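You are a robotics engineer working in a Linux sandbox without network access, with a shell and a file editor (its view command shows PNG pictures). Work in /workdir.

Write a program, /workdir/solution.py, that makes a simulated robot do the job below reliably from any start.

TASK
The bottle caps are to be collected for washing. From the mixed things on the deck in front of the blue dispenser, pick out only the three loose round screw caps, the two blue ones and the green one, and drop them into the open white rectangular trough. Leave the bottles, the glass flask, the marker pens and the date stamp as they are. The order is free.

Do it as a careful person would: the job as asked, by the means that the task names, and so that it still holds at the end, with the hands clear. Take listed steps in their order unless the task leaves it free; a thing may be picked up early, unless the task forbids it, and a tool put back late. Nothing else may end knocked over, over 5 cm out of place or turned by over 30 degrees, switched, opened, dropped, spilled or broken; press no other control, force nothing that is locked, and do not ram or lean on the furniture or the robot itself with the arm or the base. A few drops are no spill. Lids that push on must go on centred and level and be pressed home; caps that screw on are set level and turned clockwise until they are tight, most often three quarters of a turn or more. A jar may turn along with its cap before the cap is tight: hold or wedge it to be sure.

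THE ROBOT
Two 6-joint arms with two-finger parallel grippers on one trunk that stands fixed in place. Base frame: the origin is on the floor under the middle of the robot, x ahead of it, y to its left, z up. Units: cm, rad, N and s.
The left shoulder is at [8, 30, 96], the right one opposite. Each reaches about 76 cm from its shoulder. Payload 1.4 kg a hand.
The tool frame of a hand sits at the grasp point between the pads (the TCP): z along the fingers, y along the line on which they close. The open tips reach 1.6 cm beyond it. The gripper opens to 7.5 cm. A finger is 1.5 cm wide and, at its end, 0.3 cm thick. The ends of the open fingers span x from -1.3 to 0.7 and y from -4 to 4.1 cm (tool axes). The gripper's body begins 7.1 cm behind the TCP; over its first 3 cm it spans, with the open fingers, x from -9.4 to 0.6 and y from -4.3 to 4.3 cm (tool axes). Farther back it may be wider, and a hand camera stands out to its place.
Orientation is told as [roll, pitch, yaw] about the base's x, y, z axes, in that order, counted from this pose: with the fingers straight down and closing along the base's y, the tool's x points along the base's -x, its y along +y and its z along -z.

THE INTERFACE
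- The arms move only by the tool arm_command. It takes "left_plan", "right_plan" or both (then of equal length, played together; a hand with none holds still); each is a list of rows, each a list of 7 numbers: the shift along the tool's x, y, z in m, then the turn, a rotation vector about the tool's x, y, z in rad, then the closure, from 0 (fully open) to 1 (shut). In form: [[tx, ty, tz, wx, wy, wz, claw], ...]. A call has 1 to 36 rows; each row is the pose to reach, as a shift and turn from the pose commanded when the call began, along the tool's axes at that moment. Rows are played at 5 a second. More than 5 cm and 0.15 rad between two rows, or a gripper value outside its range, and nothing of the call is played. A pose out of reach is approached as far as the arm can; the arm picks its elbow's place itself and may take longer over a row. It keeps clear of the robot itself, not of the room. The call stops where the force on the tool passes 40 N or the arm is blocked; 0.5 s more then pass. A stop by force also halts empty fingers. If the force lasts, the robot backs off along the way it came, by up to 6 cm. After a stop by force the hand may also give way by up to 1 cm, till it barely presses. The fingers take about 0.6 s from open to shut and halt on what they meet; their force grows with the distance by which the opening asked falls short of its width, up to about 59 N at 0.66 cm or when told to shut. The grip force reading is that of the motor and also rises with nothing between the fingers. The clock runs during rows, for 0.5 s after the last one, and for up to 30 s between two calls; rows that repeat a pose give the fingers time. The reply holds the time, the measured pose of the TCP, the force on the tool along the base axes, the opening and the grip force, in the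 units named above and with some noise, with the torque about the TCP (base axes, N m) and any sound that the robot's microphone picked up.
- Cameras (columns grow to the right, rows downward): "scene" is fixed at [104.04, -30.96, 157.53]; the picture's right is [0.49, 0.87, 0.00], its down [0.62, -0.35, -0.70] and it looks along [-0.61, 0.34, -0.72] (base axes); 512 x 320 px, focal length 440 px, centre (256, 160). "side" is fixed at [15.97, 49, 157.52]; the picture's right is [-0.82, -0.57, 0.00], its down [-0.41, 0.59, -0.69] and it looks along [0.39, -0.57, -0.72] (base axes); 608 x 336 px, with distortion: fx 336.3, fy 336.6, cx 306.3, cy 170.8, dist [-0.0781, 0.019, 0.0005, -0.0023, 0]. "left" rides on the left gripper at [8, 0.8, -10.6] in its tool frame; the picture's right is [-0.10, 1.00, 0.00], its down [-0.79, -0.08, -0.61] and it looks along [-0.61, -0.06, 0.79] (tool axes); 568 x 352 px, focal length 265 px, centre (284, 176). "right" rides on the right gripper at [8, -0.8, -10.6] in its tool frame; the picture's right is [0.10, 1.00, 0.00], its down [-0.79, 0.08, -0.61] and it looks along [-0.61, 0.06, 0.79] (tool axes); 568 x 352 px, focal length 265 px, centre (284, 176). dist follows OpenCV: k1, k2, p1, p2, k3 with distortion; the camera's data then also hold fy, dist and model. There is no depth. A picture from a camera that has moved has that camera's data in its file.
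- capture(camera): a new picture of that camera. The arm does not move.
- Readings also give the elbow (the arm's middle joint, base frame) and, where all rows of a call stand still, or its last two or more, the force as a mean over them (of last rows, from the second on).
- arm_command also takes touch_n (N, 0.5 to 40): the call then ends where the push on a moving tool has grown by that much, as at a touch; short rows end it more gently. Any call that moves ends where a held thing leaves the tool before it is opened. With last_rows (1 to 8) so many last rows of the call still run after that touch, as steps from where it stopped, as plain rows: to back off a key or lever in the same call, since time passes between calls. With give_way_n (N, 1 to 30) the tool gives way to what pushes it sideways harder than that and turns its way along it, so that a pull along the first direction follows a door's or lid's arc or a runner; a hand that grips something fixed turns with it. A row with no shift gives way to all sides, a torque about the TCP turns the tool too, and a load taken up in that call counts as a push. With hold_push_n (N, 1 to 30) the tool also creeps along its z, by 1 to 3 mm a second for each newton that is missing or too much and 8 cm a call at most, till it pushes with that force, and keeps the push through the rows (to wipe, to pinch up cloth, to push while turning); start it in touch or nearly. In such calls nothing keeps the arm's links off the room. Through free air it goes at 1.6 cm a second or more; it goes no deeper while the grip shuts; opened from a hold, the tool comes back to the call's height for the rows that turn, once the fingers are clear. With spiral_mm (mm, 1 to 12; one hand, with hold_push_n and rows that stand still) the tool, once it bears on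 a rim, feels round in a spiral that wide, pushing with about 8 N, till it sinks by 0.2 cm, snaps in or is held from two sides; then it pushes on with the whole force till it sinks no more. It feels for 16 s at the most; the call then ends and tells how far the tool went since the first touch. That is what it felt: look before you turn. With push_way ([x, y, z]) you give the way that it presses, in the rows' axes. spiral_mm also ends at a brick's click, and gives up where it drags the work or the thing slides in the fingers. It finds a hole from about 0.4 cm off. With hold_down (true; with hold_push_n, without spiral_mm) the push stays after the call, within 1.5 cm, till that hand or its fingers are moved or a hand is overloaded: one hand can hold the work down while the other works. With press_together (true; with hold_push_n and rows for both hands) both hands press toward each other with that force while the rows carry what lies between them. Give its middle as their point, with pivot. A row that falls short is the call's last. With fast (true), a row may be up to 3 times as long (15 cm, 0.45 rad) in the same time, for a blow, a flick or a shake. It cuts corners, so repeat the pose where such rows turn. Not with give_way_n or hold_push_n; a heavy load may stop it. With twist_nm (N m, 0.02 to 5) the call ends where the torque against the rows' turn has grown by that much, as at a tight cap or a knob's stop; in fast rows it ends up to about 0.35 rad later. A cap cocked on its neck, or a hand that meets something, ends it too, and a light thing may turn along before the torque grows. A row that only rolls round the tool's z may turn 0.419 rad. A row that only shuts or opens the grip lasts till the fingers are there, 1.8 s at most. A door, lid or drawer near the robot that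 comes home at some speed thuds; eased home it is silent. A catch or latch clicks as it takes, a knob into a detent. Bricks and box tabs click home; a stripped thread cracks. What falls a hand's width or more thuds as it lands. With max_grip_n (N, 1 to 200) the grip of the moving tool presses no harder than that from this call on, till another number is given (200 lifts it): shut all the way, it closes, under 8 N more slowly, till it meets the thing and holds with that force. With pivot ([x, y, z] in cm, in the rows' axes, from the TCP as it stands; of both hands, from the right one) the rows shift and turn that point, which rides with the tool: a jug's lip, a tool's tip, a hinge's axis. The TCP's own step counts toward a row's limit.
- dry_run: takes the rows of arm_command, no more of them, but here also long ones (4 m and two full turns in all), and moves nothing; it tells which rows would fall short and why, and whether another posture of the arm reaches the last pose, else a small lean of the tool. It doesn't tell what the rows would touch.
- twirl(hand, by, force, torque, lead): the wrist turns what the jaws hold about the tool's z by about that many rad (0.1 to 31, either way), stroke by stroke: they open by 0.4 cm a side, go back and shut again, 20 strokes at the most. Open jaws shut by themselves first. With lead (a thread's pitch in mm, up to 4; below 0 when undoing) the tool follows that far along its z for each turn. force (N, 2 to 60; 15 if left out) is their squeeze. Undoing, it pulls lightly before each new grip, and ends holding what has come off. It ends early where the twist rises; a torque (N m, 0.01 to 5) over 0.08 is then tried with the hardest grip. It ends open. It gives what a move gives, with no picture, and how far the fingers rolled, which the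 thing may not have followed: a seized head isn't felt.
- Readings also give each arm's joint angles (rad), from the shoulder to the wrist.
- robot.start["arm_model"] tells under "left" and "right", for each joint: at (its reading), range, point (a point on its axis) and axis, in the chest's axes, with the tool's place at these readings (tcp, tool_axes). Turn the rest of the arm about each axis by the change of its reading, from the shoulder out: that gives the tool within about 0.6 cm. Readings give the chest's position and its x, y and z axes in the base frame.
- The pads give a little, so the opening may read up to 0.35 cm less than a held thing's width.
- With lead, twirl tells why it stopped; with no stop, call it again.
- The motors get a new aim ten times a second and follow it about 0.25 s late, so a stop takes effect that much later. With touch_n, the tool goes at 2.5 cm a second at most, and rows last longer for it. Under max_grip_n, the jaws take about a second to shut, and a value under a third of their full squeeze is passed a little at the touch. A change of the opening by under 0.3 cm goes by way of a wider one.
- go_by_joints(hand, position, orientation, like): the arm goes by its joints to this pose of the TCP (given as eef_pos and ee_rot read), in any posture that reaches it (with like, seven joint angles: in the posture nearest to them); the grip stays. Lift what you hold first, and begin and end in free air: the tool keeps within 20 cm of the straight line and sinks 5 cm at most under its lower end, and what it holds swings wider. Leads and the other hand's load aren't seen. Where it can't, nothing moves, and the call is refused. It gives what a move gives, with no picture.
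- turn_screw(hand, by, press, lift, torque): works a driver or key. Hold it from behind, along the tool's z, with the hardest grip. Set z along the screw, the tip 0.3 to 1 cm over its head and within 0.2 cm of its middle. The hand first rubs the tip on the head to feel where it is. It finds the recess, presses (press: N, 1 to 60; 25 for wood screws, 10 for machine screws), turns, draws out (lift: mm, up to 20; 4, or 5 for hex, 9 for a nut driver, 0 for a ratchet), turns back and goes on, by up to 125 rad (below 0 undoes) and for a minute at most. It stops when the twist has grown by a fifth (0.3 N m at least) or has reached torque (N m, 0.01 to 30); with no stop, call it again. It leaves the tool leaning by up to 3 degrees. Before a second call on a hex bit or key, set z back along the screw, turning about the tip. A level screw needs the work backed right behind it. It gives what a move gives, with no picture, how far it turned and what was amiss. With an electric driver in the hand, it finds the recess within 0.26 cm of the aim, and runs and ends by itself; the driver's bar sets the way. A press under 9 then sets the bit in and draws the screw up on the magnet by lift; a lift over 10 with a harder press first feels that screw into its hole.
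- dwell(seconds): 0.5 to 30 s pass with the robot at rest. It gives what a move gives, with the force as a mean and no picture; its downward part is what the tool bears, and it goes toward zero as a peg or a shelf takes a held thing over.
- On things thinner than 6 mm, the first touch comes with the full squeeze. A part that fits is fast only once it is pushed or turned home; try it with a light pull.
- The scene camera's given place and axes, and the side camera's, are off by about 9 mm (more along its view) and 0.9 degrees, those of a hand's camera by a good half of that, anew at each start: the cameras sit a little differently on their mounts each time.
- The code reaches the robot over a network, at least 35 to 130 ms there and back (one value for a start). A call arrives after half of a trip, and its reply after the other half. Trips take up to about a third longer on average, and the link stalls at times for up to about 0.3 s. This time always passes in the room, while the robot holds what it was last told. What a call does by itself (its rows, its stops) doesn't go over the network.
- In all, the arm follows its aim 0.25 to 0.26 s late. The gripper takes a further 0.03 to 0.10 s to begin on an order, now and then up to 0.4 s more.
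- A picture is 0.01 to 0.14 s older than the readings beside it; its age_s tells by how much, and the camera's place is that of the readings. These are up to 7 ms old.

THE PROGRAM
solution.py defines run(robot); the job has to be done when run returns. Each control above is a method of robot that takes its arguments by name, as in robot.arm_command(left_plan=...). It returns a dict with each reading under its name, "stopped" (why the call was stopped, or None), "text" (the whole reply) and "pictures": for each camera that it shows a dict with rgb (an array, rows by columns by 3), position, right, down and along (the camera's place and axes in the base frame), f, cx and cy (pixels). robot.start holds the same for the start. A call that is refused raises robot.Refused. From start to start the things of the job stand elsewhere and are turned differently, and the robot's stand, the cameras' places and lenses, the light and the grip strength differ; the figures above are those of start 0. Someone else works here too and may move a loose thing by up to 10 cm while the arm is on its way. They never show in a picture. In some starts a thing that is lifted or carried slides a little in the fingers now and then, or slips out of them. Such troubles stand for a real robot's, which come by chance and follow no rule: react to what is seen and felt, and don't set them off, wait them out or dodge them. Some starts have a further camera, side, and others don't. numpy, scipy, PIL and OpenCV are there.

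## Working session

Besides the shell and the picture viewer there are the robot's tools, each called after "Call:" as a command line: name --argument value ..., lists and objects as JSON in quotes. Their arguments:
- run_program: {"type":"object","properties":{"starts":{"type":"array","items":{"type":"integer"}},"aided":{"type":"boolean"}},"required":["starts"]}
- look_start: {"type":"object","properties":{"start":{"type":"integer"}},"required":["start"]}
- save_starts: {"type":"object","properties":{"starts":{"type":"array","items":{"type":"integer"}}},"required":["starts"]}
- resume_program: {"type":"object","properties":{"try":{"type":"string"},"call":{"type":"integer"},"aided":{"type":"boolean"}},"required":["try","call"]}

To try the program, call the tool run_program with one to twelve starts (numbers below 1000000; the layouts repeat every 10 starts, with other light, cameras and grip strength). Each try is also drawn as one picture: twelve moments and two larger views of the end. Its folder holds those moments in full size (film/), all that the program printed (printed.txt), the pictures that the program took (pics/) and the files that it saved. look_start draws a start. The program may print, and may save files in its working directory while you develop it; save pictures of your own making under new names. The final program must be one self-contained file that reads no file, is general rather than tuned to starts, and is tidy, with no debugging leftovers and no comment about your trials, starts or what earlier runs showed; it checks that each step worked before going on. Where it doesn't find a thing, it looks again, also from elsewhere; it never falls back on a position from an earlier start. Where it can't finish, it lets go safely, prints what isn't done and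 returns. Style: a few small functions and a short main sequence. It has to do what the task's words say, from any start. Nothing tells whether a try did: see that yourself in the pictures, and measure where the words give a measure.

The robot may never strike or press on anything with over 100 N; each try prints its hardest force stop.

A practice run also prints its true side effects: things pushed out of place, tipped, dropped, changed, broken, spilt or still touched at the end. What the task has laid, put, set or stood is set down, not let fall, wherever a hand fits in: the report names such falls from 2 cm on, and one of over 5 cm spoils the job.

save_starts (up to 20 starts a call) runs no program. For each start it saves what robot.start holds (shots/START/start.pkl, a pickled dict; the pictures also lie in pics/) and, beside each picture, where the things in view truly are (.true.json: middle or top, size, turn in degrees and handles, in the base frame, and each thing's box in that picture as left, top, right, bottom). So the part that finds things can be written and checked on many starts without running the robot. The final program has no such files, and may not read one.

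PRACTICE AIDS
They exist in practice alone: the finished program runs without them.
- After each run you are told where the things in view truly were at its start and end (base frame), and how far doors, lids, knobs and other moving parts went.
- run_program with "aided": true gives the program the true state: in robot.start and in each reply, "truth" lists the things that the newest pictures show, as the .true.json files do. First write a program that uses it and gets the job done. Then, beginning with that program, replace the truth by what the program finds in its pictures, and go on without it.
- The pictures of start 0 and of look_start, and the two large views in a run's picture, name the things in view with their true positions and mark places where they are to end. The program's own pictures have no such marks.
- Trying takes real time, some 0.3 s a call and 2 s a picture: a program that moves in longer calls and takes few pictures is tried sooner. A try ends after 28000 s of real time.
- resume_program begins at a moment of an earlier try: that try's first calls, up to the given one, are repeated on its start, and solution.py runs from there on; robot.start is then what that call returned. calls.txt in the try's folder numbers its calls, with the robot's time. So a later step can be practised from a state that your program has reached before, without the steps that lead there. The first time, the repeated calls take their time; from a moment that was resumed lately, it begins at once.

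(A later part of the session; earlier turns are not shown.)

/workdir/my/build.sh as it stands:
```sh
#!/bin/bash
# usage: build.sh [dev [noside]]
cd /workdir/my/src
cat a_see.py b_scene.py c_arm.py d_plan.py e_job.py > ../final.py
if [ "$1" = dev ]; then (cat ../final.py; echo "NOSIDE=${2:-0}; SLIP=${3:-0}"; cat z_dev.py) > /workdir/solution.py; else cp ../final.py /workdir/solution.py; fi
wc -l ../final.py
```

Call:
run_program --starts '[60,61,62,63,64,65,66,67,68,69]' --aided true

```text
start 60: the program ran to its end; ended at 222 s after 135 calls; force stops 0; side effects: none; picture: runs/022_start60/film.png
truly, at the start (base frame, cm): wide blue screw cap middle [63.0, 11.0, 87.0], turned 0.0 degrees; white reagent trough middle [66.7, -4.6, 88.0], turned -101.0 degrees; narrow blue screw cap middle [57.0, 1.0, 87.0], turned 0.0 degrees; sterile water bottle cap middle [68.0, -18.0, 86.8], turned 0.0 degrees; blue marker pen middle [57.0, -34.8, 86.9], turned 10.0 degrees; blue marker cap middle [57.9, -39.9, 86.9], turned 10.0 degrees; blue bottle middle [67.0, 25.4, 94.6], turned -99.0 degrees; black marker cap middle [75.2, -16.6, 86.9], turned 20.0 degrees; black marker pen middle [77.0, -21.5, 86.9], turned 20.0 degrees; tall glass flask middle [82.8, 27.7, 98.5], turned 0.0 degrees
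truly, at the end (base frame, cm): wide blue screw cap middle [66.1, -0.8, 87.4], turned -7.0 degrees; white reagent trough middle [66.7, -4.6, 88.0], turned -101.0 degrees; narrow blue screw cap middle [69.6, -2.2, 88.5], turned -92.0 degrees; sterile water bottle cap middle [64.0, -8.1, 87.2], turned 10.0 degrees; blue marker pen middle [57.0, -34.8, 86.9], turned 10.0 degrees; blue marker cap middle [57.9, -39.9, 86.9], turned 10.0 degrees; blue bottle middle [67.0, 25.4, 94.6], turned -99.0 degrees; black marker cap middle [75.2, -16.6, 86.9], turned 20.0 degrees
truly, parts that move: dispenser plate carrier slides from 0 (shut) to 148 (open) mm: 0 at the start, 0 to 0 on the way, 0 at the end; blue pump cover turns from 0 (shut) to 95 (open) degrees: -0 at the start, -0 to -0 on the way, -0 at the end
SCATTER wide blue cap to [71.65  6.18] gap 5.3 cost 3.9 z 87.2 r 70
All three caps lie in the trough.
RESULT ok W[-3.62 -1.31 87.4 ]/0 N[-2.91  2.39 88.5 ]/90 G[ 3.95 -1.98 87.2 ]/0

start 61: the program ran to its end; ended at 215 s after 135 calls; force stops 0; side effects: none; picture: runs/022_start61/film.png
truly, at the start (base frame, cm): wide blue screw cap middle [63.0, 11.0, 87.0], turned 0.0 degrees; white reagent trough middle [69.2, -6.5, 88.0], turned -162.0 degrees; narrow blue screw cap middle [57.0, 1.0, 87.0], turned 0.0 degrees; sterile water bottle cap middle [68.0, -18.0, 86.8], turned 0.0 degrees; blue marker pen middle [57.0, -34.8, 86.9], turned 10.0 degrees; blue marker cap middle [57.9, -39.9, 86.9], turned 10.0 degrees; blue bottle middle [71.4, 22.1, 94.6], turned 168.0 degrees; small blue-capped bottle middle [75.0, 42.6, 90.6], turned 127.0 degrees; black marker cap middle [75.2, -16.6, 86.9], turned 20.0 degrees; black marker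 pen middle [77.0, -21.5, 86.9], turned 20.0 degrees; tall glass flask middle [82.8, 27.7, 98.5], turned 0.0 degrees
truly, at the end (base frame, cm): wide blue screw cap middle [66.8, -7.0, 87.4], turned -11.0 degrees; white reagent trough middle [69.2, -6.5, 88.0], turned -162.0 degrees; narrow blue screw cap middle [73.1, -6.1, 87.4], turned -12.0 degrees; sterile water bottle cap middle [70.1, -5.5, 89.2], turned 10.0 degrees; blue marker pen middle [57.0, -34.8, 86.9], turned 10.0 degrees; blue marker cap middle [57.9, -39.9, 86.9], turned 10.0 degrees; blue bottle middle [71.4, 22.1, 94.6], turned 168.0 degrees; small blue-capped bottle middle [75.0, 42.6, 90.6], turned 127.0 degrees; black marker cap middle [75.2, -16.6, 86.9], turned 20.0 degrees
truly, parts that move: dispenser plate carrier slides from 0 (shut) to 148 (open) mm: 0 at the start, 0 to 0 on the way, 0 at the end; blue pump cover turns from 0 (shut) to 95 (open) degrees: -0 at the start, -0 to -0 on the way, -0 at the end
SCATTER narrow blue cap to [59.64 -5.77] gap 1.8 cost 0.5 z 87.2 r 59
All three caps lie in the trough.
RESULT ok W[ 2.44 -0.27 87.4 ]/0 N[-3.83  0.82 87.4 ]/0 G[-1.16 -0.67 89.2 ]/0

start 62: the program ran to its end; ended at 223 s after 137 calls; force stops 0; side effects: none; picture: runs/022_start62/film.png
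truly, at the start (base frame, cm): wide blue screw cap middle [63.0, 11.0, 87.0], turned 0.0 degrees; white reagent trough middle [69.2, -4.2, 88.0], turned 108.0 degrees; narrow blue screw cap middle [57.0, 1.0, 87.0], turned 0.0 degrees; sterile water bottle cap middle [68.0, -18.0, 86.8], turned 0.0 degrees; blue marker pen middle [57.0, -34.8, 86.9], turned 10.0 degrees; blue marker cap middle [57.9, -39.9, 86.9], turned 10.0 degrees; blue bottle middle [63.6, 28.1, 94.6], turned -33.0 degrees; small blue-capped bottle middle [74.8, 39.6, 90.6], turned 53.0 degrees; black marker cap middle [75.2, -16.6, 86.9], turned 20.0 degrees; black marker pen middle [77.0, -21.5, 86.9], turned 20.0 degrees; tall glass flask middle [82.8, 27.7, 98.5], turned 0.0 degrees
truly, at the end (base frame, cm): wide blue screw cap middle [68.7, -1.7, 87.4], turned -20.0 degrees; white reagent trough middle [69.2, -4.2, 88.0], turned 109.0 degrees; narrow blue screw cap middle [68.6, -7.9, 87.4], turned -11.0 degrees; sterile water bottle cap middle [72.6, -5.4, 88.3], turned -71.0 degrees; blue marker pen middle [57.0, -34.8, 86.9], turned 10.0 degrees; blue marker cap middle [57.9, -39.9, 86.9], turned 10.0 degrees; blue bottle middle [63.6, 28.1, 94.6], turned -33.0 degrees; small blue-capped bottle middle [74.8, 39.6, 90.6], turned 53.0 degrees; black marker cap middle [75.2, -16.6, 86.9], turned 20.0 degrees
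truly, parts that move: dispenser plate carrier slides from 0 (shut) to 148 (open) mm: 0 at the start, 0 to 0 on the way, 0 at the end; blue pump cover turns from 0 (shut) to 95 (open) degrees: -0 at the start, -0 to -0 on the way, -0 at the end
SCATTER wide blue cap to [61.84 16.77] gap 3.9 cost 2.5 z 87.2 r 57
All three caps lie in the trough.
RESULT ok W[ 2.53 -0.34 87.4 ]/0 N[-3.3   1.77 87.4 ]/0 G[-2.24 -2.82 88.3 ]/90

start 63: the program ran to its end; ended at 235 s after 150 calls; force stops 0; side effects: none; picture: runs/022_start63/film.png
truly, at the start (base frame, cm): wide blue screw cap middle [68.0, 16.0, 87.0], turned 0.0 degrees; white reagent trough middle [73.2, 0.6, 88.0], turned -156.0 degrees; narrow blue screw cap middle [62.0, 6.0, 87.0], turned 0.0 degrees; sterile water bottle cap middle [73.0, -13.0, 86.8], turned 0.0 degrees; blue marker pen middle [62.0, -29.8, 86.9], turned 10.0 degrees; blue marker cap middle [62.9, -34.9, 86.9], turned 10.0 degrees; blue bottle middle [71.1, 24.4, 94.6], turned 176.0 degrees; black marker pen middle [82.0, -16.5, 86.9], turned 20.0 degrees; black marker cap middle [80.2, -11.6, 86.9], turned 20.0 degrees
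truly, at the end (base frame, cm): wide blue screw cap middle [71.2, -0.5, 87.4], turned -50.0 degrees; white reagent trough middle [73.2, 0.6, 88.0], turned -156.0 degrees; narrow blue screw cap middle [77.2, 1.1, 87.4], turned 163.0 degrees; sterile water bottle cap middle [70.4, -2.9, 88.4], turned -5.0 degrees; blue marker pen middle [62.0, -29.8, 86.9], turned 10.0 degrees; blue marker cap middle [62.9, -34.9, 86.9], turned 10.0 degrees; blue bottle middle [71.1, 24.4, 94.6], turned 176.0 degrees
truly, parts that move: dispenser plate carrier slides from 0 (shut) to 148 (open) mm: 0 at the start, 0 to 0 on the way, 0 at the end; blue pump cover turns from 0 (shut) to 95 (open) degrees: -0 at the start, -0 to -0 on the way, -0 at the end
SCATTER green cap to [64.48 -8.04] gap 2.1 cost 0.5 z 87.2 r 62
All three caps lie in the trough.
RESULT ok W[ 2.27  0.19 87.4 ]/0 N[-3.86  1.17 87.4 ]/180 G[ 3.98  2.06 88.4 ]/73

start 64: the program ran to its end; ended at 241 s after 162 calls; force stops 0; side effects: none; picture: runs/022_start64/film.png
truly, at the start (base frame, cm): wide blue screw cap middle [68.0, 6.0, 87.0], turned 0.0 degrees; white reagent trough middle [71.8, -11.1, 88.0], turned 81.0 degrees; narrow blue screw cap middle [62.0, -4.0, 87.0], turned 0.0 degrees; sterile water bottle cap middle [73.0, -23.0, 86.8], turned 0.0 degrees; blue marker pen middle [62.0, -39.8, 86.9], turned 10.0 degrees; blue marker cap middle [62.9, -44.9, 86.9], turned 10.0 degrees; blue bottle middle [71.1, 18.4, 94.6], turned 94.0 degrees; black marker cap middle [80.2, -21.6, 86.9], turned 20.0 degrees; black marker pen middle [82.0, -26.5, 86.9], turned 20.0 degrees
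truly, at the end (base frame, cm): wide blue screw cap middle [76.7, -2.1, 87.0], turned -3.0 degrees; white reagent trough middle [71.8, -11.1, 88.0], turned 81.0 degrees; narrow blue screw cap middle [71.9, -13.2, 87.4], turned -12.0 degrees; sterile water bottle cap middle [71.2, -7.3, 87.2], turned 14.0 degrees; blue marker pen middle [62.0, -39.8, 86.9], turned 10.0 degrees; blue marker cap middle [62.9, -44.9, 86.9], turned 10.0 degrees; blue bottle middle [71.1, 18.4, 94.6], turned 94.0 degrees
truly, parts that move: dispenser plate carrier slides from 0 (shut) to 148 (open) mm: 0 at the start, 0 to 0 on the way, 0 at the end; blue pump cover turns from 0 (shut) to 95 (open) degrees: -0 at the start, -0 to -0 on the way, -0 at the end
SCATTER wide blue cap to [73.18 -0.81] gap 1.5 cost 13.5 z 90.2 r 73
Trying again: the right hand can't get at the wide blue cap
Trying again: the right hand can't get at the wide blue cap
Trying again: the left hand can't get at the wide blue cap
Trying again: the right hand can't get at the wide blue cap
Trying again: the left hand can't get at the wide blue cap
Trying again: the right hand can't get at the wide blue cap
Trying again: the left hand can't get at the wide blue cap
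Trying again: the right hand can't get at the wide blue cap
Trying again: the left hand can't get at the wide blue cap
Trying again: the right hand can't get at the wide blue cap
Trying again: the left hand can't get at the wide blue cap
Trying again: the right hand can't get at the wide blue cap
Trying again: the left hand can't get at the wide blue cap
Not done. Not seen in the trough: wide blue cap
RESULT FAIL W[ 9.66 -3.43 87.  ]/0 N[-2.06 -0.43 87.4 ]/0 G[ 3.66  1.19 87.2 ]/0

start 65: the program ran to its end; ended at 226 s after 137 calls; force stops 0; side effects: none; picture: runs/022_start65/film.png
truly, at the start (base frame, cm): wide blue screw cap middle [63.0, 16.0, 87.0], turned 0.0 degrees; white reagent trough middle [68.4, 3.2, 88.0], turned 0.0 degrees; narrow blue screw cap middle [57.0, 6.0, 87.0], turned 0.0 degrees; sterile water bottle cap middle [68.0, -13.0, 86.8], turned 0.0 degrees; blue marker pen middle [57.0, -29.8, 86.9], turned 10.0 degrees; blue marker cap middle [57.9, -34.9, 86.9], turned 10.0 degrees; blue bottle middle [70.0, 25.1, 94.6], turned 36.0 degrees; small blue-capped bottle middle [72.8, 46.2, 90.6], turned -12.0 degrees; black marker pen middle [77.0, -16.5, 86.9], turned 20.0 degrees; black marker cap middle [75.2, -11.6, 86.9], turned 20.0 degrees; tall glass flask middle [82.8, 32.7, 98.5], turned 0.0 degrees; clear microplate middle [78.5, -45.0, 101.7], turned 0.0 degrees
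truly, at the end (base frame, cm): wide blue screw cap middle [69.6, 4.6, 87.4], turned -169.0 degrees; white reagent trough middle [68.4, 3.2, 88.0], turned 0.0 degrees; narrow blue screw cap middle [70.0, 0.5, 88.5], turned -179.0 degrees; sterile water bottle cap middle [64.7, 1.5, 87.2], turned 3.0 degrees; blue marker pen middle [57.0, -29.8, 86.9], turned 10.0 degrees; blue marker cap middle [57.9, -34.9, 86.9], turned 10.0 degrees; blue bottle middle [70.0, 25.1, 94.6], turned 36.0 degrees; small blue-capped bottle middle [72.8, 46.2, 90.6], turned -12.0 degrees
truly, parts that move: dispenser plate carrier slides from 0 (shut) to 148 (open) mm: 0 at the start, 0 to 0 on the way, 0 at the end; blue pump cover turns from 0 (shut) to 95 (open) degrees: -0 at the start, -0 to -0 on the way, -0 at the end
SCATTER narrow blue cap to [56.92 14.61] gap 2.4 cost 0.5 z 87.2 r 53
All three caps lie in the trough.
RESULT ok W[ 1.2  1.4 87.4]/180 N[ 1.6 -2.7 88.5]/90 G[-3.7 -1.7 87.2]/0

start 66: the program ran to its end; ended at 230 s after 157 calls; force stops 0; side effects: none; picture: runs/022_start66/film.png
truly, at the start (base frame, cm): wide blue screw cap middle [68.0, 11.0, 87.0], turned 0.0 degrees; white reagent trough middle [73.2, -4.1, 88.0], turned -119.0 degrees; narrow blue screw cap middle [62.0, 1.0, 87.0], turned 0.0 degrees; sterile water bottle cap middle [73.0, -18.0, 86.8], turned 0.0 degrees; blue marker pen middle [62.0, -34.8, 86.9], turned 10.0 degrees; blue marker cap middle [62.9, -39.9, 86.9], turned 10.0 degrees; blue bottle middle [74.1, 28.7, 94.6], turned 82.0 degrees; black marker cap middle [80.2, -16.6, 86.9], turned 20.0 degrees; black marker pen middle [82.0, -21.5, 86.9], turned 20.0 degrees
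truly, at the end (base frame, cm): wide blue screw cap middle [78.4, 14.0, 87.0], turned 4.0 degrees; white reagent trough middle [73.2, -4.1, 88.0], turned -119.0 degrees; narrow blue screw cap middle [72.7, -1.4, 88.5], turned 100.0 degrees; sterile water bottle cap middle [70.4, -6.7, 87.2], turned 10.0 degrees; blue marker pen middle [62.0, -34.8, 86.9], turned 10.0 degrees; blue marker cap middle [62.9, -39.9, 86.9], turned 10.0 degrees; blue bottle middle [74.1, 28.7, 94.6], turned 82.0 degrees
truly, parts that move: dispenser plate carrier slides from 0 (shut) to 148 (open) mm: 0 at the start, 0 to 0 on the way, 0 at the end; blue pump cover turns from 0 (shut) to 95 (open) degrees: -0 at the start, -0 to -0 on the way, -0 at the end
SCATTER wide blue cap to [75.34 12.63] gap 8.7 cost 8.6 z 88.2 r 71
Trying again: the left hand can't get at the wide blue cap
Trying again: the left hand can't get at the wide blue cap
Trying again: the left hand can't get at the wide blue cap
Trying again: the left hand can't get at the wide blue cap
Trying again: the left hand can't get at the wide blue cap
Trying again: the left hand can't get at the wide blue cap
Trying again: the left hand can't get at the wide blue cap
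Trying again: the left hand can't get at the wide blue cap
Trying again: the left hand can't get at the wide blue cap
Trying again: the right hand can't get at the wide blue cap
Trying again: the left hand can't get at the wide blue cap
Trying again: the right hand can't get at the wide blue cap
Trying again: the left hand can't get at the wide blue cap
Not done. Not seen in the trough: wide blue cap
RESULT FAIL W[-18.35  -4.23  87.  ]/0 N[-2.12 -1.75 88.5 ]/90 G[ 3.63 -1.19 87.2 ]/0

start 67: the program ran to its end; ended at 292 s after 181 calls; force stops 0; side effects: none; picture: runs/022_start67/film.png
truly, at the start (base frame, cm): wide blue screw cap middle [68.0, 6.0, 87.0], turned 0.0 degrees; white reagent trough middle [74.0, -6.8, 88.0], turned -150.0 degrees; narrow blue screw cap middle [62.0, -4.0, 87.0], turned 0.0 degrees; sterile water bottle cap middle [73.0, -23.0, 86.8], turned 0.0 degrees; blue marker pen middle [62.0, -39.8, 86.9], turned 10.0 degrees; blue marker cap middle [62.9, -44.9, 86.9], turned 10.0 degrees; blue bottle middle [75.2, 23.6, 94.6], turned 155.0 degrees; black marker cap middle [80.2, -21.6, 86.9], turned 20.0 degrees; small blue-capped bottle middle [80.9, 34.6, 90.6], turned 127.0 degrees; black marker pen middle [82.0, -26.5, 86.9], turned 20.0 degrees
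truly, at the end (base frame, cm): wide blue screw cap middle [71.4, -6.9, 87.4], turned -12.0 degrees; white reagent trough middle [74.0, -6.8, 88.0], turned -150.0 degrees; narrow blue screw cap middle [77.8, -6.6, 87.4], turned -10.0 degrees; sterile water bottle cap middle [77.9, -16.7, 86.8], turned 4.0 degrees; blue marker pen middle [62.0, -39.8, 86.9], turned 10.0 degrees; blue marker cap middle [62.9, -44.9, 86.9], turned 10.0 degrees; blue bottle middle [75.2, 23.6, 94.6], turned 155.0 degrees
truly, parts that move: dispenser plate carrier slides from 0 (shut) to 148 (open) mm: 0 at the start, 0 to 0 on the way, 0 at the end; blue pump cover turns from 0 (shut) to 95 (open) degrees: -0 at the start, -0 to -0 on the way, -0 at the end
SCATTER green cap to [ 77.52 -16.5 ] gap 1.6 cost 12.0 z 89.2 r 73
Setting the wide blue cap down: the left hand can't get at the trough well
Trying again: the right hand can't get at the green cap
Trying again: the right hand can't get at the green cap
Trying again: the right hand can't get at the green cap
Trying again: the right hand can't get at the green cap
Trying again: the right hand can't get at the green cap
Trying again: the right hand can't get at the green cap
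Trying again: the right hand can't get at the green cap
Trying again: the right hand can't get at the green cap
Trying again: the right hand can't get at the green cap
Trying again: the right hand can't get at the green cap
Trying again: the right hand can't get at the green cap
Trying again: the right hand can't get at the green cap
Not done. Not seen in the trough: green cap
RESULT FAIL W[ 2.3  -1.21 87.4 ]/0 N[-3.39  1.73 87.4 ]/0 G[ 1.57 10.52 86.8 ]/0

start 68: the program ran to its end; ended at 220 s after 133 calls; force stops 0; side effects: none; picture: runs/022_start68/film.png
truly, at the start (base frame, cm): wide blue screw cap middle [63.0, 11.0, 87.0], turned 0.0 degrees; white reagent trough middle [68.3, -4.3, 88.0], turned -75.0 degrees; narrow blue screw cap middle [57.0, 1.0, 87.0], turned 0.0 degrees; sterile water bottle cap middle [68.0, -18.0, 86.8], turned 0.0 degrees; blue marker pen middle [57.0, -34.8, 86.9], turned 10.0 degrees; blue marker cap middle [57.9, -39.9, 86.9], turned 10.0 degrees; blue bottle middle [70.4, 22.4, 94.6], turned 89.0 degrees; black marker cap middle [75.2, -16.6, 86.9], turned 20.0 degrees; black marker pen middle [77.0, -21.5, 86.9], turned 20.0 degrees; tall glass flask middle [82.8, 27.7, 98.5], turned 0.0 degrees
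truly, at the end (base frame, cm): wide blue screw cap middle [66.8, -1.5, 87.4], turned -8.0 degrees; white reagent trough middle [68.4, -4.3, 88.0], turned -75.0 degrees; narrow blue screw cap middle [70.1, -7.3, 87.4], turned -135.0 degrees; sterile water bottle cap middle [69.2, -4.3, 89.2], turned 14.0 degrees; blue marker pen middle [57.0, -34.8, 86.9], turned 10.0 degrees; blue marker cap middle [57.9, -39.9, 86.9], turned 10.0 degrees; blue bottle middle [70.4, 22.4, 94.6], turned 89.0 degrees; black marker cap middle [75.2, -16.6, 86.9], turned 20.0 degrees
truly, parts that move: dispenser plate carrier slides from 0 (shut) to 148 (open) mm: 0 at the start, 0 to 0 on the way, 0 at the end; blue pump cover turns from 0 (shut) to 95 (open) degrees: -0 at the start, -0 to -0 on the way, -0 at the end
SCATTER green cap to [ 62.53 -12.7 ] gap 1.8 cost 0.5 z 87.2 r 59
All three caps lie in the trough.
RESULT ok W[-3.12 -0.82 87.4 ]/0 N[ 3.34  0.87 87.4 ]/180 G[ 0.21  0.77 89.2 ]/0

start 69: the program ran to its end; ended at 210 s after 131 calls; force stops 0; side effects: none; picture: runs/022_start69/film.png
truly, at the start (base frame, cm): wide blue screw cap middle [63.0, 6.0, 87.0], turned 0.0 degrees; white reagent trough middle [68.7, -6.0, 88.0], turned 34.0 degrees; narrow blue screw cap middle [57.0, -4.0, 87.0], turned 0.0 degrees; sterile water bottle cap middle [68.0, -23.0, 86.8], turned 0.0 degrees; blue marker pen middle [57.0, -39.8, 86.9], turned 10.0 degrees; blue marker cap middle [57.9, -44.9, 86.9], turned 10.0 degrees; blue bottle middle [64.4, 17.1, 94.6], turned 123.0 degrees; black marker cap middle [75.2, -21.6, 86.9], turned 20.0 degrees; black marker pen middle [77.0, -26.5, 86.9], turned 20.0 degrees; small blue-capped bottle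 middle [78.1, 36.8, 90.6], turned -101.0 degrees; tall glass flask middle [82.8, 22.7, 98.5], turned 0.0 degrees; date stamp middle [81.0, -14.0, 90.2], turned 0.0 degrees
truly, at the end (base frame, cm): wide blue screw cap middle [65.1, -6.6, 87.4], turned -25.0 degrees; white reagent trough middle [68.7, -6.0, 88.0], turned 34.0 degrees; narrow blue screw cap middle [70.3, -3.1, 87.4], turned -4.0 degrees; sterile water bottle cap middle [69.3, -7.4, 87.2], turned 14.0 degrees; blue marker pen middle [57.0, -39.8, 86.9], turned 10.0 degrees; blue marker cap middle [57.9, -44.9, 86.9], turned 10.0 degrees; blue bottle middle [64.4, 17.1, 94.6], turned 123.0 degrees; black marker cap middle [75.2, -21.6, 86.9], turned 20.0 degrees; black marker pen middle [77.0, -26.5, 86.9], turned 20.0 degrees
truly, parts that move: dispenser plate carrier slides from 0 (shut) to 148 (open) mm: 0 at the start, 0 to 0 on the way, 0 at the end; blue pump cover turns from 0 (shut) to 95 (open) degrees: -0 at the start, -0 to -0 on the way, -0 at the end
SCATTER wide blue cap to [68.49  3.85] gap 1.0 cost 2.1 z 90.7 r 68
All three caps lie in the trough.
RESULT ok W[-3.32  1.52 87.4 ]/0 N[ 2.95  1.51 87.4 ]/0 G[-0.29 -1.5  87.2 ]/0
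```

```bash
cd /workdir && my/build.sh dev
```

```text
871 ../final.py
```

Call:
run_program --starts '[80,81,82,83,84,85,86,87,88,89,90,91]'

```text
start 80: the program ran to its end; ended at 172 s after 105 calls; force stops 0; side effects: none; picture: runs/023_start80/film.png
truly, at the start (base frame, cm): wide blue screw cap middle [63.0, 11.0, 87.0], turned 0.0 degrees; white reagent trough middle [66.7, -4.6, 88.0], turned -101.0 degrees; narrow blue screw cap middle [57.0, 1.0, 87.0], turned 0.0 degrees; sterile water bottle cap middle [68.0, -18.0, 86.8], turned 0.0 degrees; blue marker pen middle [57.0, -34.8, 86.9], turned 10.0 degrees; blue marker cap middle [57.9, -39.9, 86.9], turned 10.0 degrees; blue bottle middle [67.0, 25.4, 94.6], turned -99.0 degrees; black marker cap middle [75.2, -16.6, 86.9], turned 20.0 degrees; black marker pen middle [77.0, -21.5, 86.9], turned 20.0 degrees; tall glass flask middle [82.8, 27.7, 98.5], turned 0.0 degrees
truly, at the end (base frame, cm): wide blue screw cap middle [65.9, -1.7, 87.4], turned 3.0 degrees; white reagent trough middle [66.7, -4.6, 88.0], turned -101.0 degrees; narrow blue screw cap middle [64.3, -7.6, 87.4], turned -10.0 degrees; sterile water bottle cap middle [68.5, -5.1, 88.3], turned -65.0 degrees; blue marker pen middle [57.0, -34.8, 86.9], turned 10.0 degrees; blue marker cap middle [57.9, -39.9, 86.9], turned 10.0 degrees; blue bottle middle [67.0, 25.4, 94.6], turned -99.0 degrees; black marker cap middle [75.2, -16.6, 86.9], turned 20.0 degrees
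truly, parts that move: dispenser plate carrier slides from 0 (shut) to 148 (open) mm: 0 at the start, 0 to 0 on the way, 0 at the end; blue pump cover turns from 0 (shut) to 95 (open) degrees: -0 at the start, -0 to -0 on the way, -0 at the end
All three caps lie in the trough.

start 81: the program ran to its end; ended at 175 s after 103 calls; force stops 0; side effects: none; picture: runs/023_start81/film.png
truly, at the start (base frame, cm): wide blue screw cap middle [63.0, 11.0, 87.0], turned 0.0 degrees; white reagent trough middle [69.2, -6.5, 88.0], turned -162.0 degrees; narrow blue screw cap middle [57.0, 1.0, 87.0], turned 0.0 degrees; sterile water bottle cap middle [68.0, -18.0, 86.8], turned 0.0 degrees; blue marker pen middle [57.0, -34.8, 86.9], turned 10.0 degrees; blue marker cap middle [57.9, -39.9, 86.9], turned 10.0 degrees; blue bottle middle [71.4, 22.1, 94.6], turned 168.0 degrees; small blue-capped bottle middle [75.0, 42.6, 90.6], turned 127.0 degrees; black marker cap middle [75.2, -16.6, 86.9], turned 20.0 degrees; black marker pen middle [77.0, -21.5, 86.9], turned 20.0 degrees; tall glass flask middle [82.8, 27.7, 98.5], turned 0.0 degrees
truly, at the end (base frame, cm): wide blue screw cap middle [67.0, -7.2, 87.4], turned -12.0 degrees; white reagent trough middle [69.2, -6.5, 88.0], turned -162.0 degrees; narrow blue screw cap middle [72.4, -6.6, 87.4], turned -12.0 degrees; sterile water bottle cap middle [69.6, -3.6, 88.3], turned 22.0 degrees; blue marker pen middle [57.0, -34.8, 86.9], turned 10.0 degrees; blue marker cap middle [57.9, -39.9, 86.9], turned 10.0 degrees; blue bottle middle [71.4, 22.1, 94.6], turned 168.0 degrees; small blue-capped bottle middle [75.0, 42.6, 90.6], turned 127.0 degrees; black marker cap middle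 [75.2, -16.6, 86.9], turned 20.0 degrees
truly, parts that move: dispenser plate carrier slides from 0 (shut) to 148 (open) mm: 0 at the start, 0 to 0 on the way, 0 at the end; blue pump cover turns from 0 (shut) to 95 (open) degrees: -0 at the start, -0 to -0 on the way, -0 at the end
All three caps lie in the trough.

start 82: the program ran to its end; ended at 171 s after 103 calls; force stops 0; side effects: none; picture: runs/023_start82/film.png
truly, at the start (base frame, cm): wide blue screw cap middle [63.0, 11.0, 87.0], turned 0.0 degrees; white reagent trough middle [69.2, -4.2, 88.0], turned 108.0 degrees; narrow blue screw cap middle [57.0, 1.0, 87.0], turned 0.0 degrees; sterile water bottle cap middle [68.0, -18.0, 86.8], turned 0.0 degrees; blue marker pen middle [57.0, -34.8, 86.9], turned 10.0 degrees; blue marker cap middle [57.9, -39.9, 86.9], turned 10.0 degrees; blue bottle middle [63.6, 28.1, 94.6], turned -33.0 degrees; small blue-capped bottle middle [74.8, 39.6, 90.6], turned 53.0 degrees; black marker cap middle [75.2, -16.6, 86.9], turned 20.0 degrees; black marker pen middle [77.0, -21.5, 86.9], turned 20.0 degrees; tall glass flask middle [82.8, 27.7, 98.5], turned 0.0 degrees
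truly, at the end (base frame, cm): wide blue screw cap middle [68.1, -1.8, 87.4], turned -8.0 degrees; white reagent trough middle [69.2, -4.2, 88.0], turned 108.0 degrees; narrow blue screw cap middle [68.6, -7.7, 87.4], turned -12.0 degrees; sterile water bottle cap middle [72.0, -5.0, 88.3], turned 107.0 degrees; blue marker pen middle [57.0, -34.8, 86.9], turned 10.0 degrees; blue marker cap middle [57.9, -39.9, 86.9], turned 10.0 degrees; blue bottle middle [63.6, 28.1, 94.6], turned -33.0 degrees; small blue-capped bottle middle [74.8, 39.6, 90.6], turned 53.0 degrees; black marker cap middle [75.2, -16.6, 86.9], turned 20.0 degrees
truly, parts that move: dispenser plate carrier slides from 0 (shut) to 148 (open) mm: 0 at the start, 0 to 0 on the way, 0 at the end; blue pump cover turns from 0 (shut) to 95 (open) degrees: -0 at the start, -0 to -0 on the way, -0 at the end
All three caps lie in the trough.

start 83: the program ran to its end; ended at 176 s after 103 calls; force stops 0; side effects: none; picture: runs/023_start83/film.png
truly, at the start (base frame, cm): wide blue screw cap middle [68.0, 16.0, 87.0], turned 0.0 degrees; white reagent trough middle [73.2, 0.6, 88.0], turned -156.0 degrees; narrow blue screw cap middle [62.0, 6.0, 87.0], turned 0.0 degrees; sterile water bottle cap middle [73.0, -13.0, 86.8], turned 0.0 degrees; blue marker pen middle [62.0, -29.8, 86.9], turned 10.0 degrees; blue marker cap middle [62.9, -34.9, 86.9], turned 10.0 degrees; blue bottle middle [71.1, 24.4, 94.6], turned 176.0 degrees; black marker pen middle [82.0, -16.5, 86.9], turned 20.0 degrees; black marker cap middle [80.2, -11.6, 86.9], turned 20.0 degrees
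truly, at the end (base frame, cm): wide blue screw cap middle [70.8, 0.2, 87.4], turned -49.0 degrees; white reagent trough middle [73.2, 0.6, 88.0], turned -156.0 degrees; narrow blue screw cap middle [77.2, 0.8, 87.4], turned 148.0 degrees; sterile water bottle cap middle [70.9, -3.6, 88.3], turned 31.0 degrees; blue marker pen middle [62.0, -29.8, 86.9], turned 10.0 degrees; blue marker cap middle [62.9, -34.9, 86.9], turned 10.0 degrees; blue bottle middle [71.1, 24.4, 94.6], turned 176.0 degrees
truly, parts that move: dispenser plate carrier slides from 0 (shut) to 148 (open) mm: 0 at the start, 0 to 0 on the way, 0 at the end; blue pump cover turns from 0 (shut) to 95 (open) degrees: -0 at the start, -0 to -0 on the way, -0 at the end
All three caps lie in the trough.

start 84: the program ran to its end; ended at 226 s after 134 calls; force stops 0; side effects: none; picture: runs/023_start84/film.png
truly, at the start (base frame, cm): wide blue screw cap middle [68.0, 6.0, 87.0], turned 0.0 degrees; white reagent trough middle [71.8, -11.1, 88.0], turned 81.0 degrees; narrow blue screw cap middle [62.0, -4.0, 87.0], turned 0.0 degrees; sterile water bottle cap middle [73.0, -23.0, 86.8], turned 0.0 degrees; blue marker pen middle [62.0, -39.8, 86.9], turned 10.0 degrees; blue marker cap middle [62.9, -44.9, 86.9], turned 10.0 degrees; blue bottle middle [71.1, 18.4, 94.6], turned 94.0 degrees; black marker cap middle [80.2, -21.6, 86.9], turned 20.0 degrees; black marker pen middle [82.0, -26.5, 86.9], turned 20.0 degrees
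truly, at the end (base frame, cm): wide blue screw cap middle [70.0, -14.1, 87.4], turned -24.0 degrees; white reagent trough middle [71.8, -11.1, 88.0], turned 81.0 degrees; narrow blue screw cap middle [71.8, -8.0, 87.4], turned -4.0 degrees; sterile water bottle cap middle [73.1, -12.0, 88.2], turned 9.0 degrees; blue marker pen middle [62.0, -39.8, 86.9], turned 10.0 degrees; blue marker cap middle [62.9, -44.9, 86.9], turned 10.0 degrees; blue bottle middle [71.1, 18.4, 94.6], turned 94.0 degrees
truly, parts that move: dispenser plate carrier slides from 0 (shut) to 148 (open) mm: 0 at the start, 0 to 0 on the way, 0 at the end; blue pump cover turns from 0 (shut) to 95 (open) degrees: -0 at the start, -0 to -0 on the way, -0 at the end
Setting the wide blue cap down: the left hand can't get at the trough well
All three caps lie in the trough.

start 85: the program ran to its end; ended at 166 s after 102 calls; force stops 0; side effects: none; picture: runs/023_start85/film.png
truly, at the start (base frame, cm): wide blue screw cap middle [63.0, 16.0, 87.0], turned 0.0 degrees; white reagent trough middle [68.4, 3.2, 88.0], turned 0.0 degrees; narrow blue screw cap middle [57.0, 6.0, 87.0], turned 0.0 degrees; sterile water bottle cap middle [68.0, -13.0, 86.8], turned 0.0 degrees; blue marker pen middle [57.0, -29.8, 86.9], turned 10.0 degrees; blue marker cap middle [57.9, -34.9, 86.9], turned 10.0 degrees; blue bottle middle [70.0, 25.1, 94.6], turned 36.0 degrees; small blue-capped bottle middle [72.8, 46.2, 90.6], turned -12.0 degrees; black marker pen middle [77.0, -16.5, 86.9], turned 20.0 degrees; black marker cap middle [75.2, -11.6, 86.9], turned 20.0 degrees; tall glass flask middle [82.8, 32.7, 98.5], turned 0.0 degrees; clear microplate middle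 [78.5, -45.0, 101.7], turned 0.0 degrees
truly, at the end (base frame, cm): wide blue screw cap middle [69.0, 3.0, 87.4], turned 126.0 degrees; white reagent trough middle [68.4, 3.2, 88.0], turned 0.0 degrees; narrow blue screw cap middle [64.7, 3.3, 88.3], turned 1.0 degrees; sterile water bottle cap middle [72.2, 2.4, 88.3], turned 7.0 degrees; blue marker pen middle [57.0, -29.8, 86.9], turned 10.0 degrees; blue marker cap middle [57.9, -34.9, 86.9], turned 10.0 degrees; blue bottle middle [70.0, 25.1, 94.6], turned 36.0 degrees; small blue-capped bottle middle [72.8, 46.2, 90.6], turned -12.0 degrees
truly, parts that move: dispenser plate carrier slides from 0 (shut) to 148 (open) mm: 0 at the start, 0 to 0 on the way, 0 at the end; blue pump cover turns from 0 (shut) to 95 (open) degrees: -0 at the start, -0 to -0 on the way, -0 at the end
All three caps lie in the trough.

start 86: the program ran to its end; ended at 805 s after 442 calls; force stops 0; side effects: none; picture: runs/023_start86/film.png
truly, at the start (base frame, cm): wide blue screw cap middle [68.0, 11.0, 87.0], turned 0.0 degrees; white reagent trough middle [73.2, -4.1, 88.0], turned -119.0 degrees; narrow blue screw cap middle [62.0, 1.0, 87.0], turned 0.0 degrees; sterile water bottle cap middle [73.0, -18.0, 86.8], turned 0.0 degrees; blue marker pen middle [62.0, -34.8, 86.9], turned 10.0 degrees; blue marker cap middle [62.9, -39.9, 86.9], turned 10.0 degrees; blue bottle middle [74.1, 28.7, 94.6], turned 82.0 degrees; black marker cap middle [80.2, -16.6, 86.9], turned 20.0 degrees; black marker pen middle [82.0, -21.5, 86.9], turned 20.0 degrees
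truly, at the end (base frame, cm): wide blue screw cap middle [57.0, -6.0, 87.0], turned -10.0 degrees; white reagent trough middle [73.2, -4.1, 88.0], turned -119.0 degrees; narrow blue screw cap middle [62.0, 1.0, 87.0], turned 0.0 degrees; sterile water bottle cap middle [73.0, -18.0, 86.8], turned 0.0 degrees; blue marker pen middle [62.0, -34.8, 86.9], turned 10.0 degrees; blue marker cap middle [62.9, -39.9, 86.9], turned 10.0 degrees; blue bottle middle [74.1, 28.7, 94.6], turned 82.0 degrees
Setting the wide blue cap down: the left hand can't get at the trough well
Trying again: the fingers did not come round the wide blue cap
Trying again: the fingers did not come round the wide blue cap
Setting the wide blue cap down: the left hand can't get at the trough well
Setting the wide blue cap down: the left hand can't get at the trough well
Setting the wide blue cap down: the left hand can't get at the trough well
Setting the wide blue cap down: the left hand can't get at the trough well
Setting the wide blue cap down: the left hand can't get at the trough well
Setting the wide blue cap down: the left hand can't get at the trough well
Setting the wide blue cap down: the left hand can't get at the trough well
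Setting the wide blue cap down: the left hand can't get at the trough well
Setting the wide blue cap down: the left hand can't get at the trough well
Setting the wide blue cap down: the left hand can't get at the trough well
Setting the wide blue cap down: the left hand can't get at the trough well
Setting the wide blue cap down: the left hand can't get at the trough well
Not done. Not seen in the trough: wide blue cap, narrow blue cap, green cap

start 87: the program ran to its end; ended at 222 s after 128 calls; force stops 0; side effects: none; picture: runs/023_start87/film.png
truly, at the start (base frame, cm): wide blue screw cap middle [68.0, 6.0, 87.0], turned 0.0 degrees; white reagent trough middle [74.0, -6.8, 88.0], turned -150.0 degrees; narrow blue screw cap middle [62.0, -4.0, 87.0], turned 0.0 degrees; sterile water bottle cap middle [73.0, -23.0, 86.8], turned 0.0 degrees; blue marker pen middle [62.0, -39.8, 86.9], turned 10.0 degrees; blue marker cap middle [62.9, -44.9, 86.9], turned 10.0 degrees; blue bottle middle [75.2, 23.6, 94.6], turned 155.0 degrees; small blue-capped bottle middle [80.9, 34.6, 90.6], turned 127.0 degrees; black marker cap middle [80.2, -21.6, 86.9], turned 20.0 degrees; black marker pen middle [82.0, -26.5, 86.9], turned 20.0 degrees
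truly, at the end (base frame, cm): wide blue screw cap middle [70.3, -7.3, 87.4], turned -5.0 degrees; white reagent trough middle [74.0, -6.8, 88.0], turned -150.0 degrees; narrow blue screw cap middle [76.1, -7.2, 87.4], turned 105.0 degrees; sterile water bottle cap middle [74.1, -6.1, 89.2], turned 12.0 degrees; blue marker pen middle [62.0, -39.8, 86.9], turned 10.0 degrees; blue marker cap middle [62.9, -44.9, 86.9], turned 10.0 degrees; blue bottle middle [75.2, 23.6, 94.6], turned 155.0 degrees
truly, parts that move: dispenser plate carrier slides from 0 (shut) to 148 (open) mm: 0 at the start, 0 to 0 on the way, 0 at the end; blue pump cover turns from 0 (shut) to 95 (open) degrees: -0 at the start, -0 to -0 on the way, -0 at the end
Setting the wide blue cap down: the left hand can't get at the trough well
All three caps lie in the trough.

start 88: the program ran to its end; ended at 169 s after 107 calls; force stops 0; side effects: none; picture: runs/023_start88/film.png
truly, at the start (base frame, cm): wide blue screw cap middle [63.0, 11.0, 87.0], turned 0.0 degrees; white reagent trough middle [68.3, -4.3, 88.0], turned -75.0 degrees; narrow blue screw cap middle [57.0, 1.0, 87.0], turned 0.0 degrees; sterile water bottle cap middle [68.0, -18.0, 86.8], turned 0.0 degrees; blue marker pen middle [57.0, -34.8, 86.9], turned 10.0 degrees; blue marker cap middle [57.9, -39.9, 86.9], turned 10.0 degrees; blue bottle middle [70.4, 22.4, 94.6], turned 89.0 degrees; black marker cap middle [75.2, -16.6, 86.9], turned 20.0 degrees; black marker pen middle [77.0, -21.5, 86.9], turned 20.0 degrees; tall glass flask middle [82.8, 27.7, 98.5], turned 0.0 degrees
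truly, at the end (base frame, cm): wide blue screw cap middle [66.0, -1.0, 87.4], turned -8.0 degrees; white reagent trough middle [68.2, -4.2, 88.0], turned -75.0 degrees; narrow blue screw cap middle [67.9, -7.8, 87.4], turned -20.0 degrees; sterile water bottle cap middle [69.0, -3.2, 88.3], turned 9.0 degrees; blue marker pen middle [57.0, -34.8, 86.9], turned 10.0 degrees; blue marker cap middle [57.9, -39.9, 86.9], turned 10.0 degrees; blue bottle middle [70.4, 22.4, 94.6], turned 89.0 degrees; black marker cap middle [75.2, -16.6, 86.9], turned 20.0 degrees
truly, parts that move: dispenser plate carrier slides from 0 (shut) to 148 (open) mm: 0 at the start, 0 to 0 on the way, 0 at the end; blue pump cover turns from 0 (shut) to 95 (open) degrees: -0 at the start, -0 to -0 on the way, -0 at the end
All three caps lie in the trough.

start 89: the program ran to its end; ended at 171 s after 105 calls; force stops 0; side effects: none; picture: runs/023_start89/film.png
truly, at the start (base frame, cm): wide blue screw cap middle [63.0, 6.0, 87.0], turned 0.0 degrees; white reagent trough middle [68.7, -6.0, 88.0], turned 34.0 degrees; narrow blue screw cap middle [57.0, -4.0, 87.0], turned 0.0 degrees; sterile water bottle cap middle [68.0, -23.0, 86.8], turned 0.0 degrees; blue marker pen middle [57.0, -39.8, 86.9], turned 10.0 degrees; blue marker cap middle [57.9, -44.9, 86.9], turned 10.0 degrees; blue bottle middle [64.4, 17.1, 94.6], turned 123.0 degrees; black marker cap middle [75.2, -21.6, 86.9], turned 20.0 degrees; black marker pen middle [77.0, -26.5, 86.9], turned 20.0 degrees; small blue-capped bottle middle [78.1, 36.8, 90.6], turned -101.0 degrees; tall glass flask middle [82.8, 22.7, 98.5], turned 0.0 degrees; date stamp middle [81.0, -14.0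, 90.2], turned 0.0 degrees
truly, at the end (base frame, cm): wide blue screw cap middle [66.9, -8.8, 87.4], turned -11.0 degrees; white reagent trough middle [68.7, -6.0, 88.0], turned 34.0 degrees; narrow blue screw cap middle [69.0, -3.6, 87.4], turned -4.0 degrees; sterile water bottle cap middle [73.3, -5.9, 88.3], turned 49.0 degrees; blue marker pen middle [57.0, -39.8, 86.9], turned 10.0 degrees; blue marker cap middle [57.9, -44.9, 86.9], turned 10.0 degrees; blue bottle middle [64.4, 17.1, 94.6], turned 123.0 degrees; black marker cap middle [75.2, -21.6, 86.9], turned 20.0 degrees; black marker pen middle [77.0, -26.5, 86.9], turned 20.0 degrees
truly, parts that move: dispenser plate carrier slides from 0 (shut) to 148 (open) mm: 0 at the start, 0 to 0 on the way, 0 at the end; blue pump cover turns from 0 (shut) to 95 (open) degrees: -0 at the start, -0 to -0 on the way, -0 at the end
All three caps lie in the trough.

start 90: the program ran to its end; ended at 169 s after 104 calls; force stops 0; side effects: none; picture: runs/023_start90/film.png
truly, at the start (base frame, cm): wide blue screw cap middle [63.0, 11.0, 87.0], turned 0.0 degrees; white reagent trough middle [66.7, -4.6, 88.0], turned -101.0 degrees; narrow blue screw cap middle [57.0, 1.0, 87.0], turned 0.0 degrees; sterile water bottle cap middle [68.0, -18.0, 86.8], turned 0.0 degrees; blue marker pen middle [57.0, -34.8, 86.9], turned 10.0 degrees; blue marker cap middle [57.9, -39.9, 86.9], turned 10.0 degrees; blue bottle middle [67.0, 25.4, 94.6], turned -99.0 degrees; black marker cap middle [75.2, -16.6, 86.9], turned 20.0 degrees; black marker pen middle [77.0, -21.5, 86.9], turned 20.0 degrees; tall glass flask middle [82.8, 27.7, 98.5], turned 0.0 degrees
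truly, at the end (base frame, cm): wide blue screw cap middle [66.8, -0.9, 87.4], turned -2.0 degrees; white reagent trough middle [66.4, -4.5, 88.0], turned -100.0 degrees; narrow blue screw cap middle [64.1, -7.8, 87.4], turned -11.0 degrees; sterile water bottle cap middle [67.0, -5.9, 88.2], turned 6.0 degrees; blue marker pen middle [57.0, -34.8, 86.9], turned 10.0 degrees; blue marker cap middle [57.9, -39.9, 86.9], turned 10.0 degrees; blue bottle middle [67.0, 25.4, 94.6], turned -99.0 degrees; black marker cap middle [75.2, -16.6, 86.9], turned 20.0 degrees
truly, parts that move: dispenser plate carrier slides from 0 (shut) to 148 (open) mm: 0 at the start, 0 to 0 on the way, 0 at the end; blue pump cover turns from 0 (shut) to 95 (open) degrees: -0 at the start, -0 to -0 on the way, -0 at the end
All three caps lie in the trough.

start 91: the program ran to its end; ended at 170 s after 105 calls; force stops 0; side effects: none; picture: runs/023_start91/film.png
truly, at the start (base frame, cm): wide blue screw cap middle [63.0, 11.0, 87.0], turned 0.0 degrees; white reagent trough middle [69.2, -6.5, 88.0], turned -162.0 degrees; narrow blue screw cap middle [57.0, 1.0, 87.0], turned 0.0 degrees; sterile water bottle cap middle [68.0, -18.0, 86.8], turned 0.0 degrees; blue marker pen middle [57.0, -34.8, 86.9], turned 10.0 degrees; blue marker cap middle [57.9, -39.9, 86.9], turned 10.0 degrees; blue bottle middle [71.4, 22.1, 94.6], turned 168.0 degrees; small blue-capped bottle middle [75.0, 42.6, 90.6], turned 127.0 degrees; black marker cap middle [75.2, -16.6, 86.9], turned 20.0 degrees; black marker pen middle [77.0, -21.5, 86.9], turned 20.0 degrees; tall glass flask middle [82.8, 27.7, 98.5], turned 0.0 degrees
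truly, at the end (base frame, cm): wide blue screw cap middle [67.3, -7.5, 87.4], turned -13.0 degrees; white reagent trough middle [69.2, -6.5, 88.0], turned -162.0 degrees; narrow blue screw cap middle [73.2, -6.3, 87.4], turned -12.0 degrees; sterile water bottle cap middle [69.1, -4.7, 88.3], turned 0.0 degrees; blue marker pen middle [57.0, -34.8, 86.9], turned 10.0 degrees; blue marker cap middle [57.9, -39.9, 86.9], turned 10.0 degrees; blue bottle middle [71.4, 22.1, 94.6], turned 168.0 degrees; small blue-capped bottle middle [75.0, 42.6, 90.6], turned 127.0 degrees; black marker cap middle [75.2, -16.6, 86.9], turned 20.0 degrees
truly, parts that move: dispenser plate carrier slides from 0 (shut) to 148 (open) mm: 0 at the start, 0 to 0 on the way, 0 at the end; blue pump cover turns from 0 (shut) to 95 (open) degrees: -0 at the start, -0 to -0 on the way, -0 at the end
All three caps lie in the trough.
```

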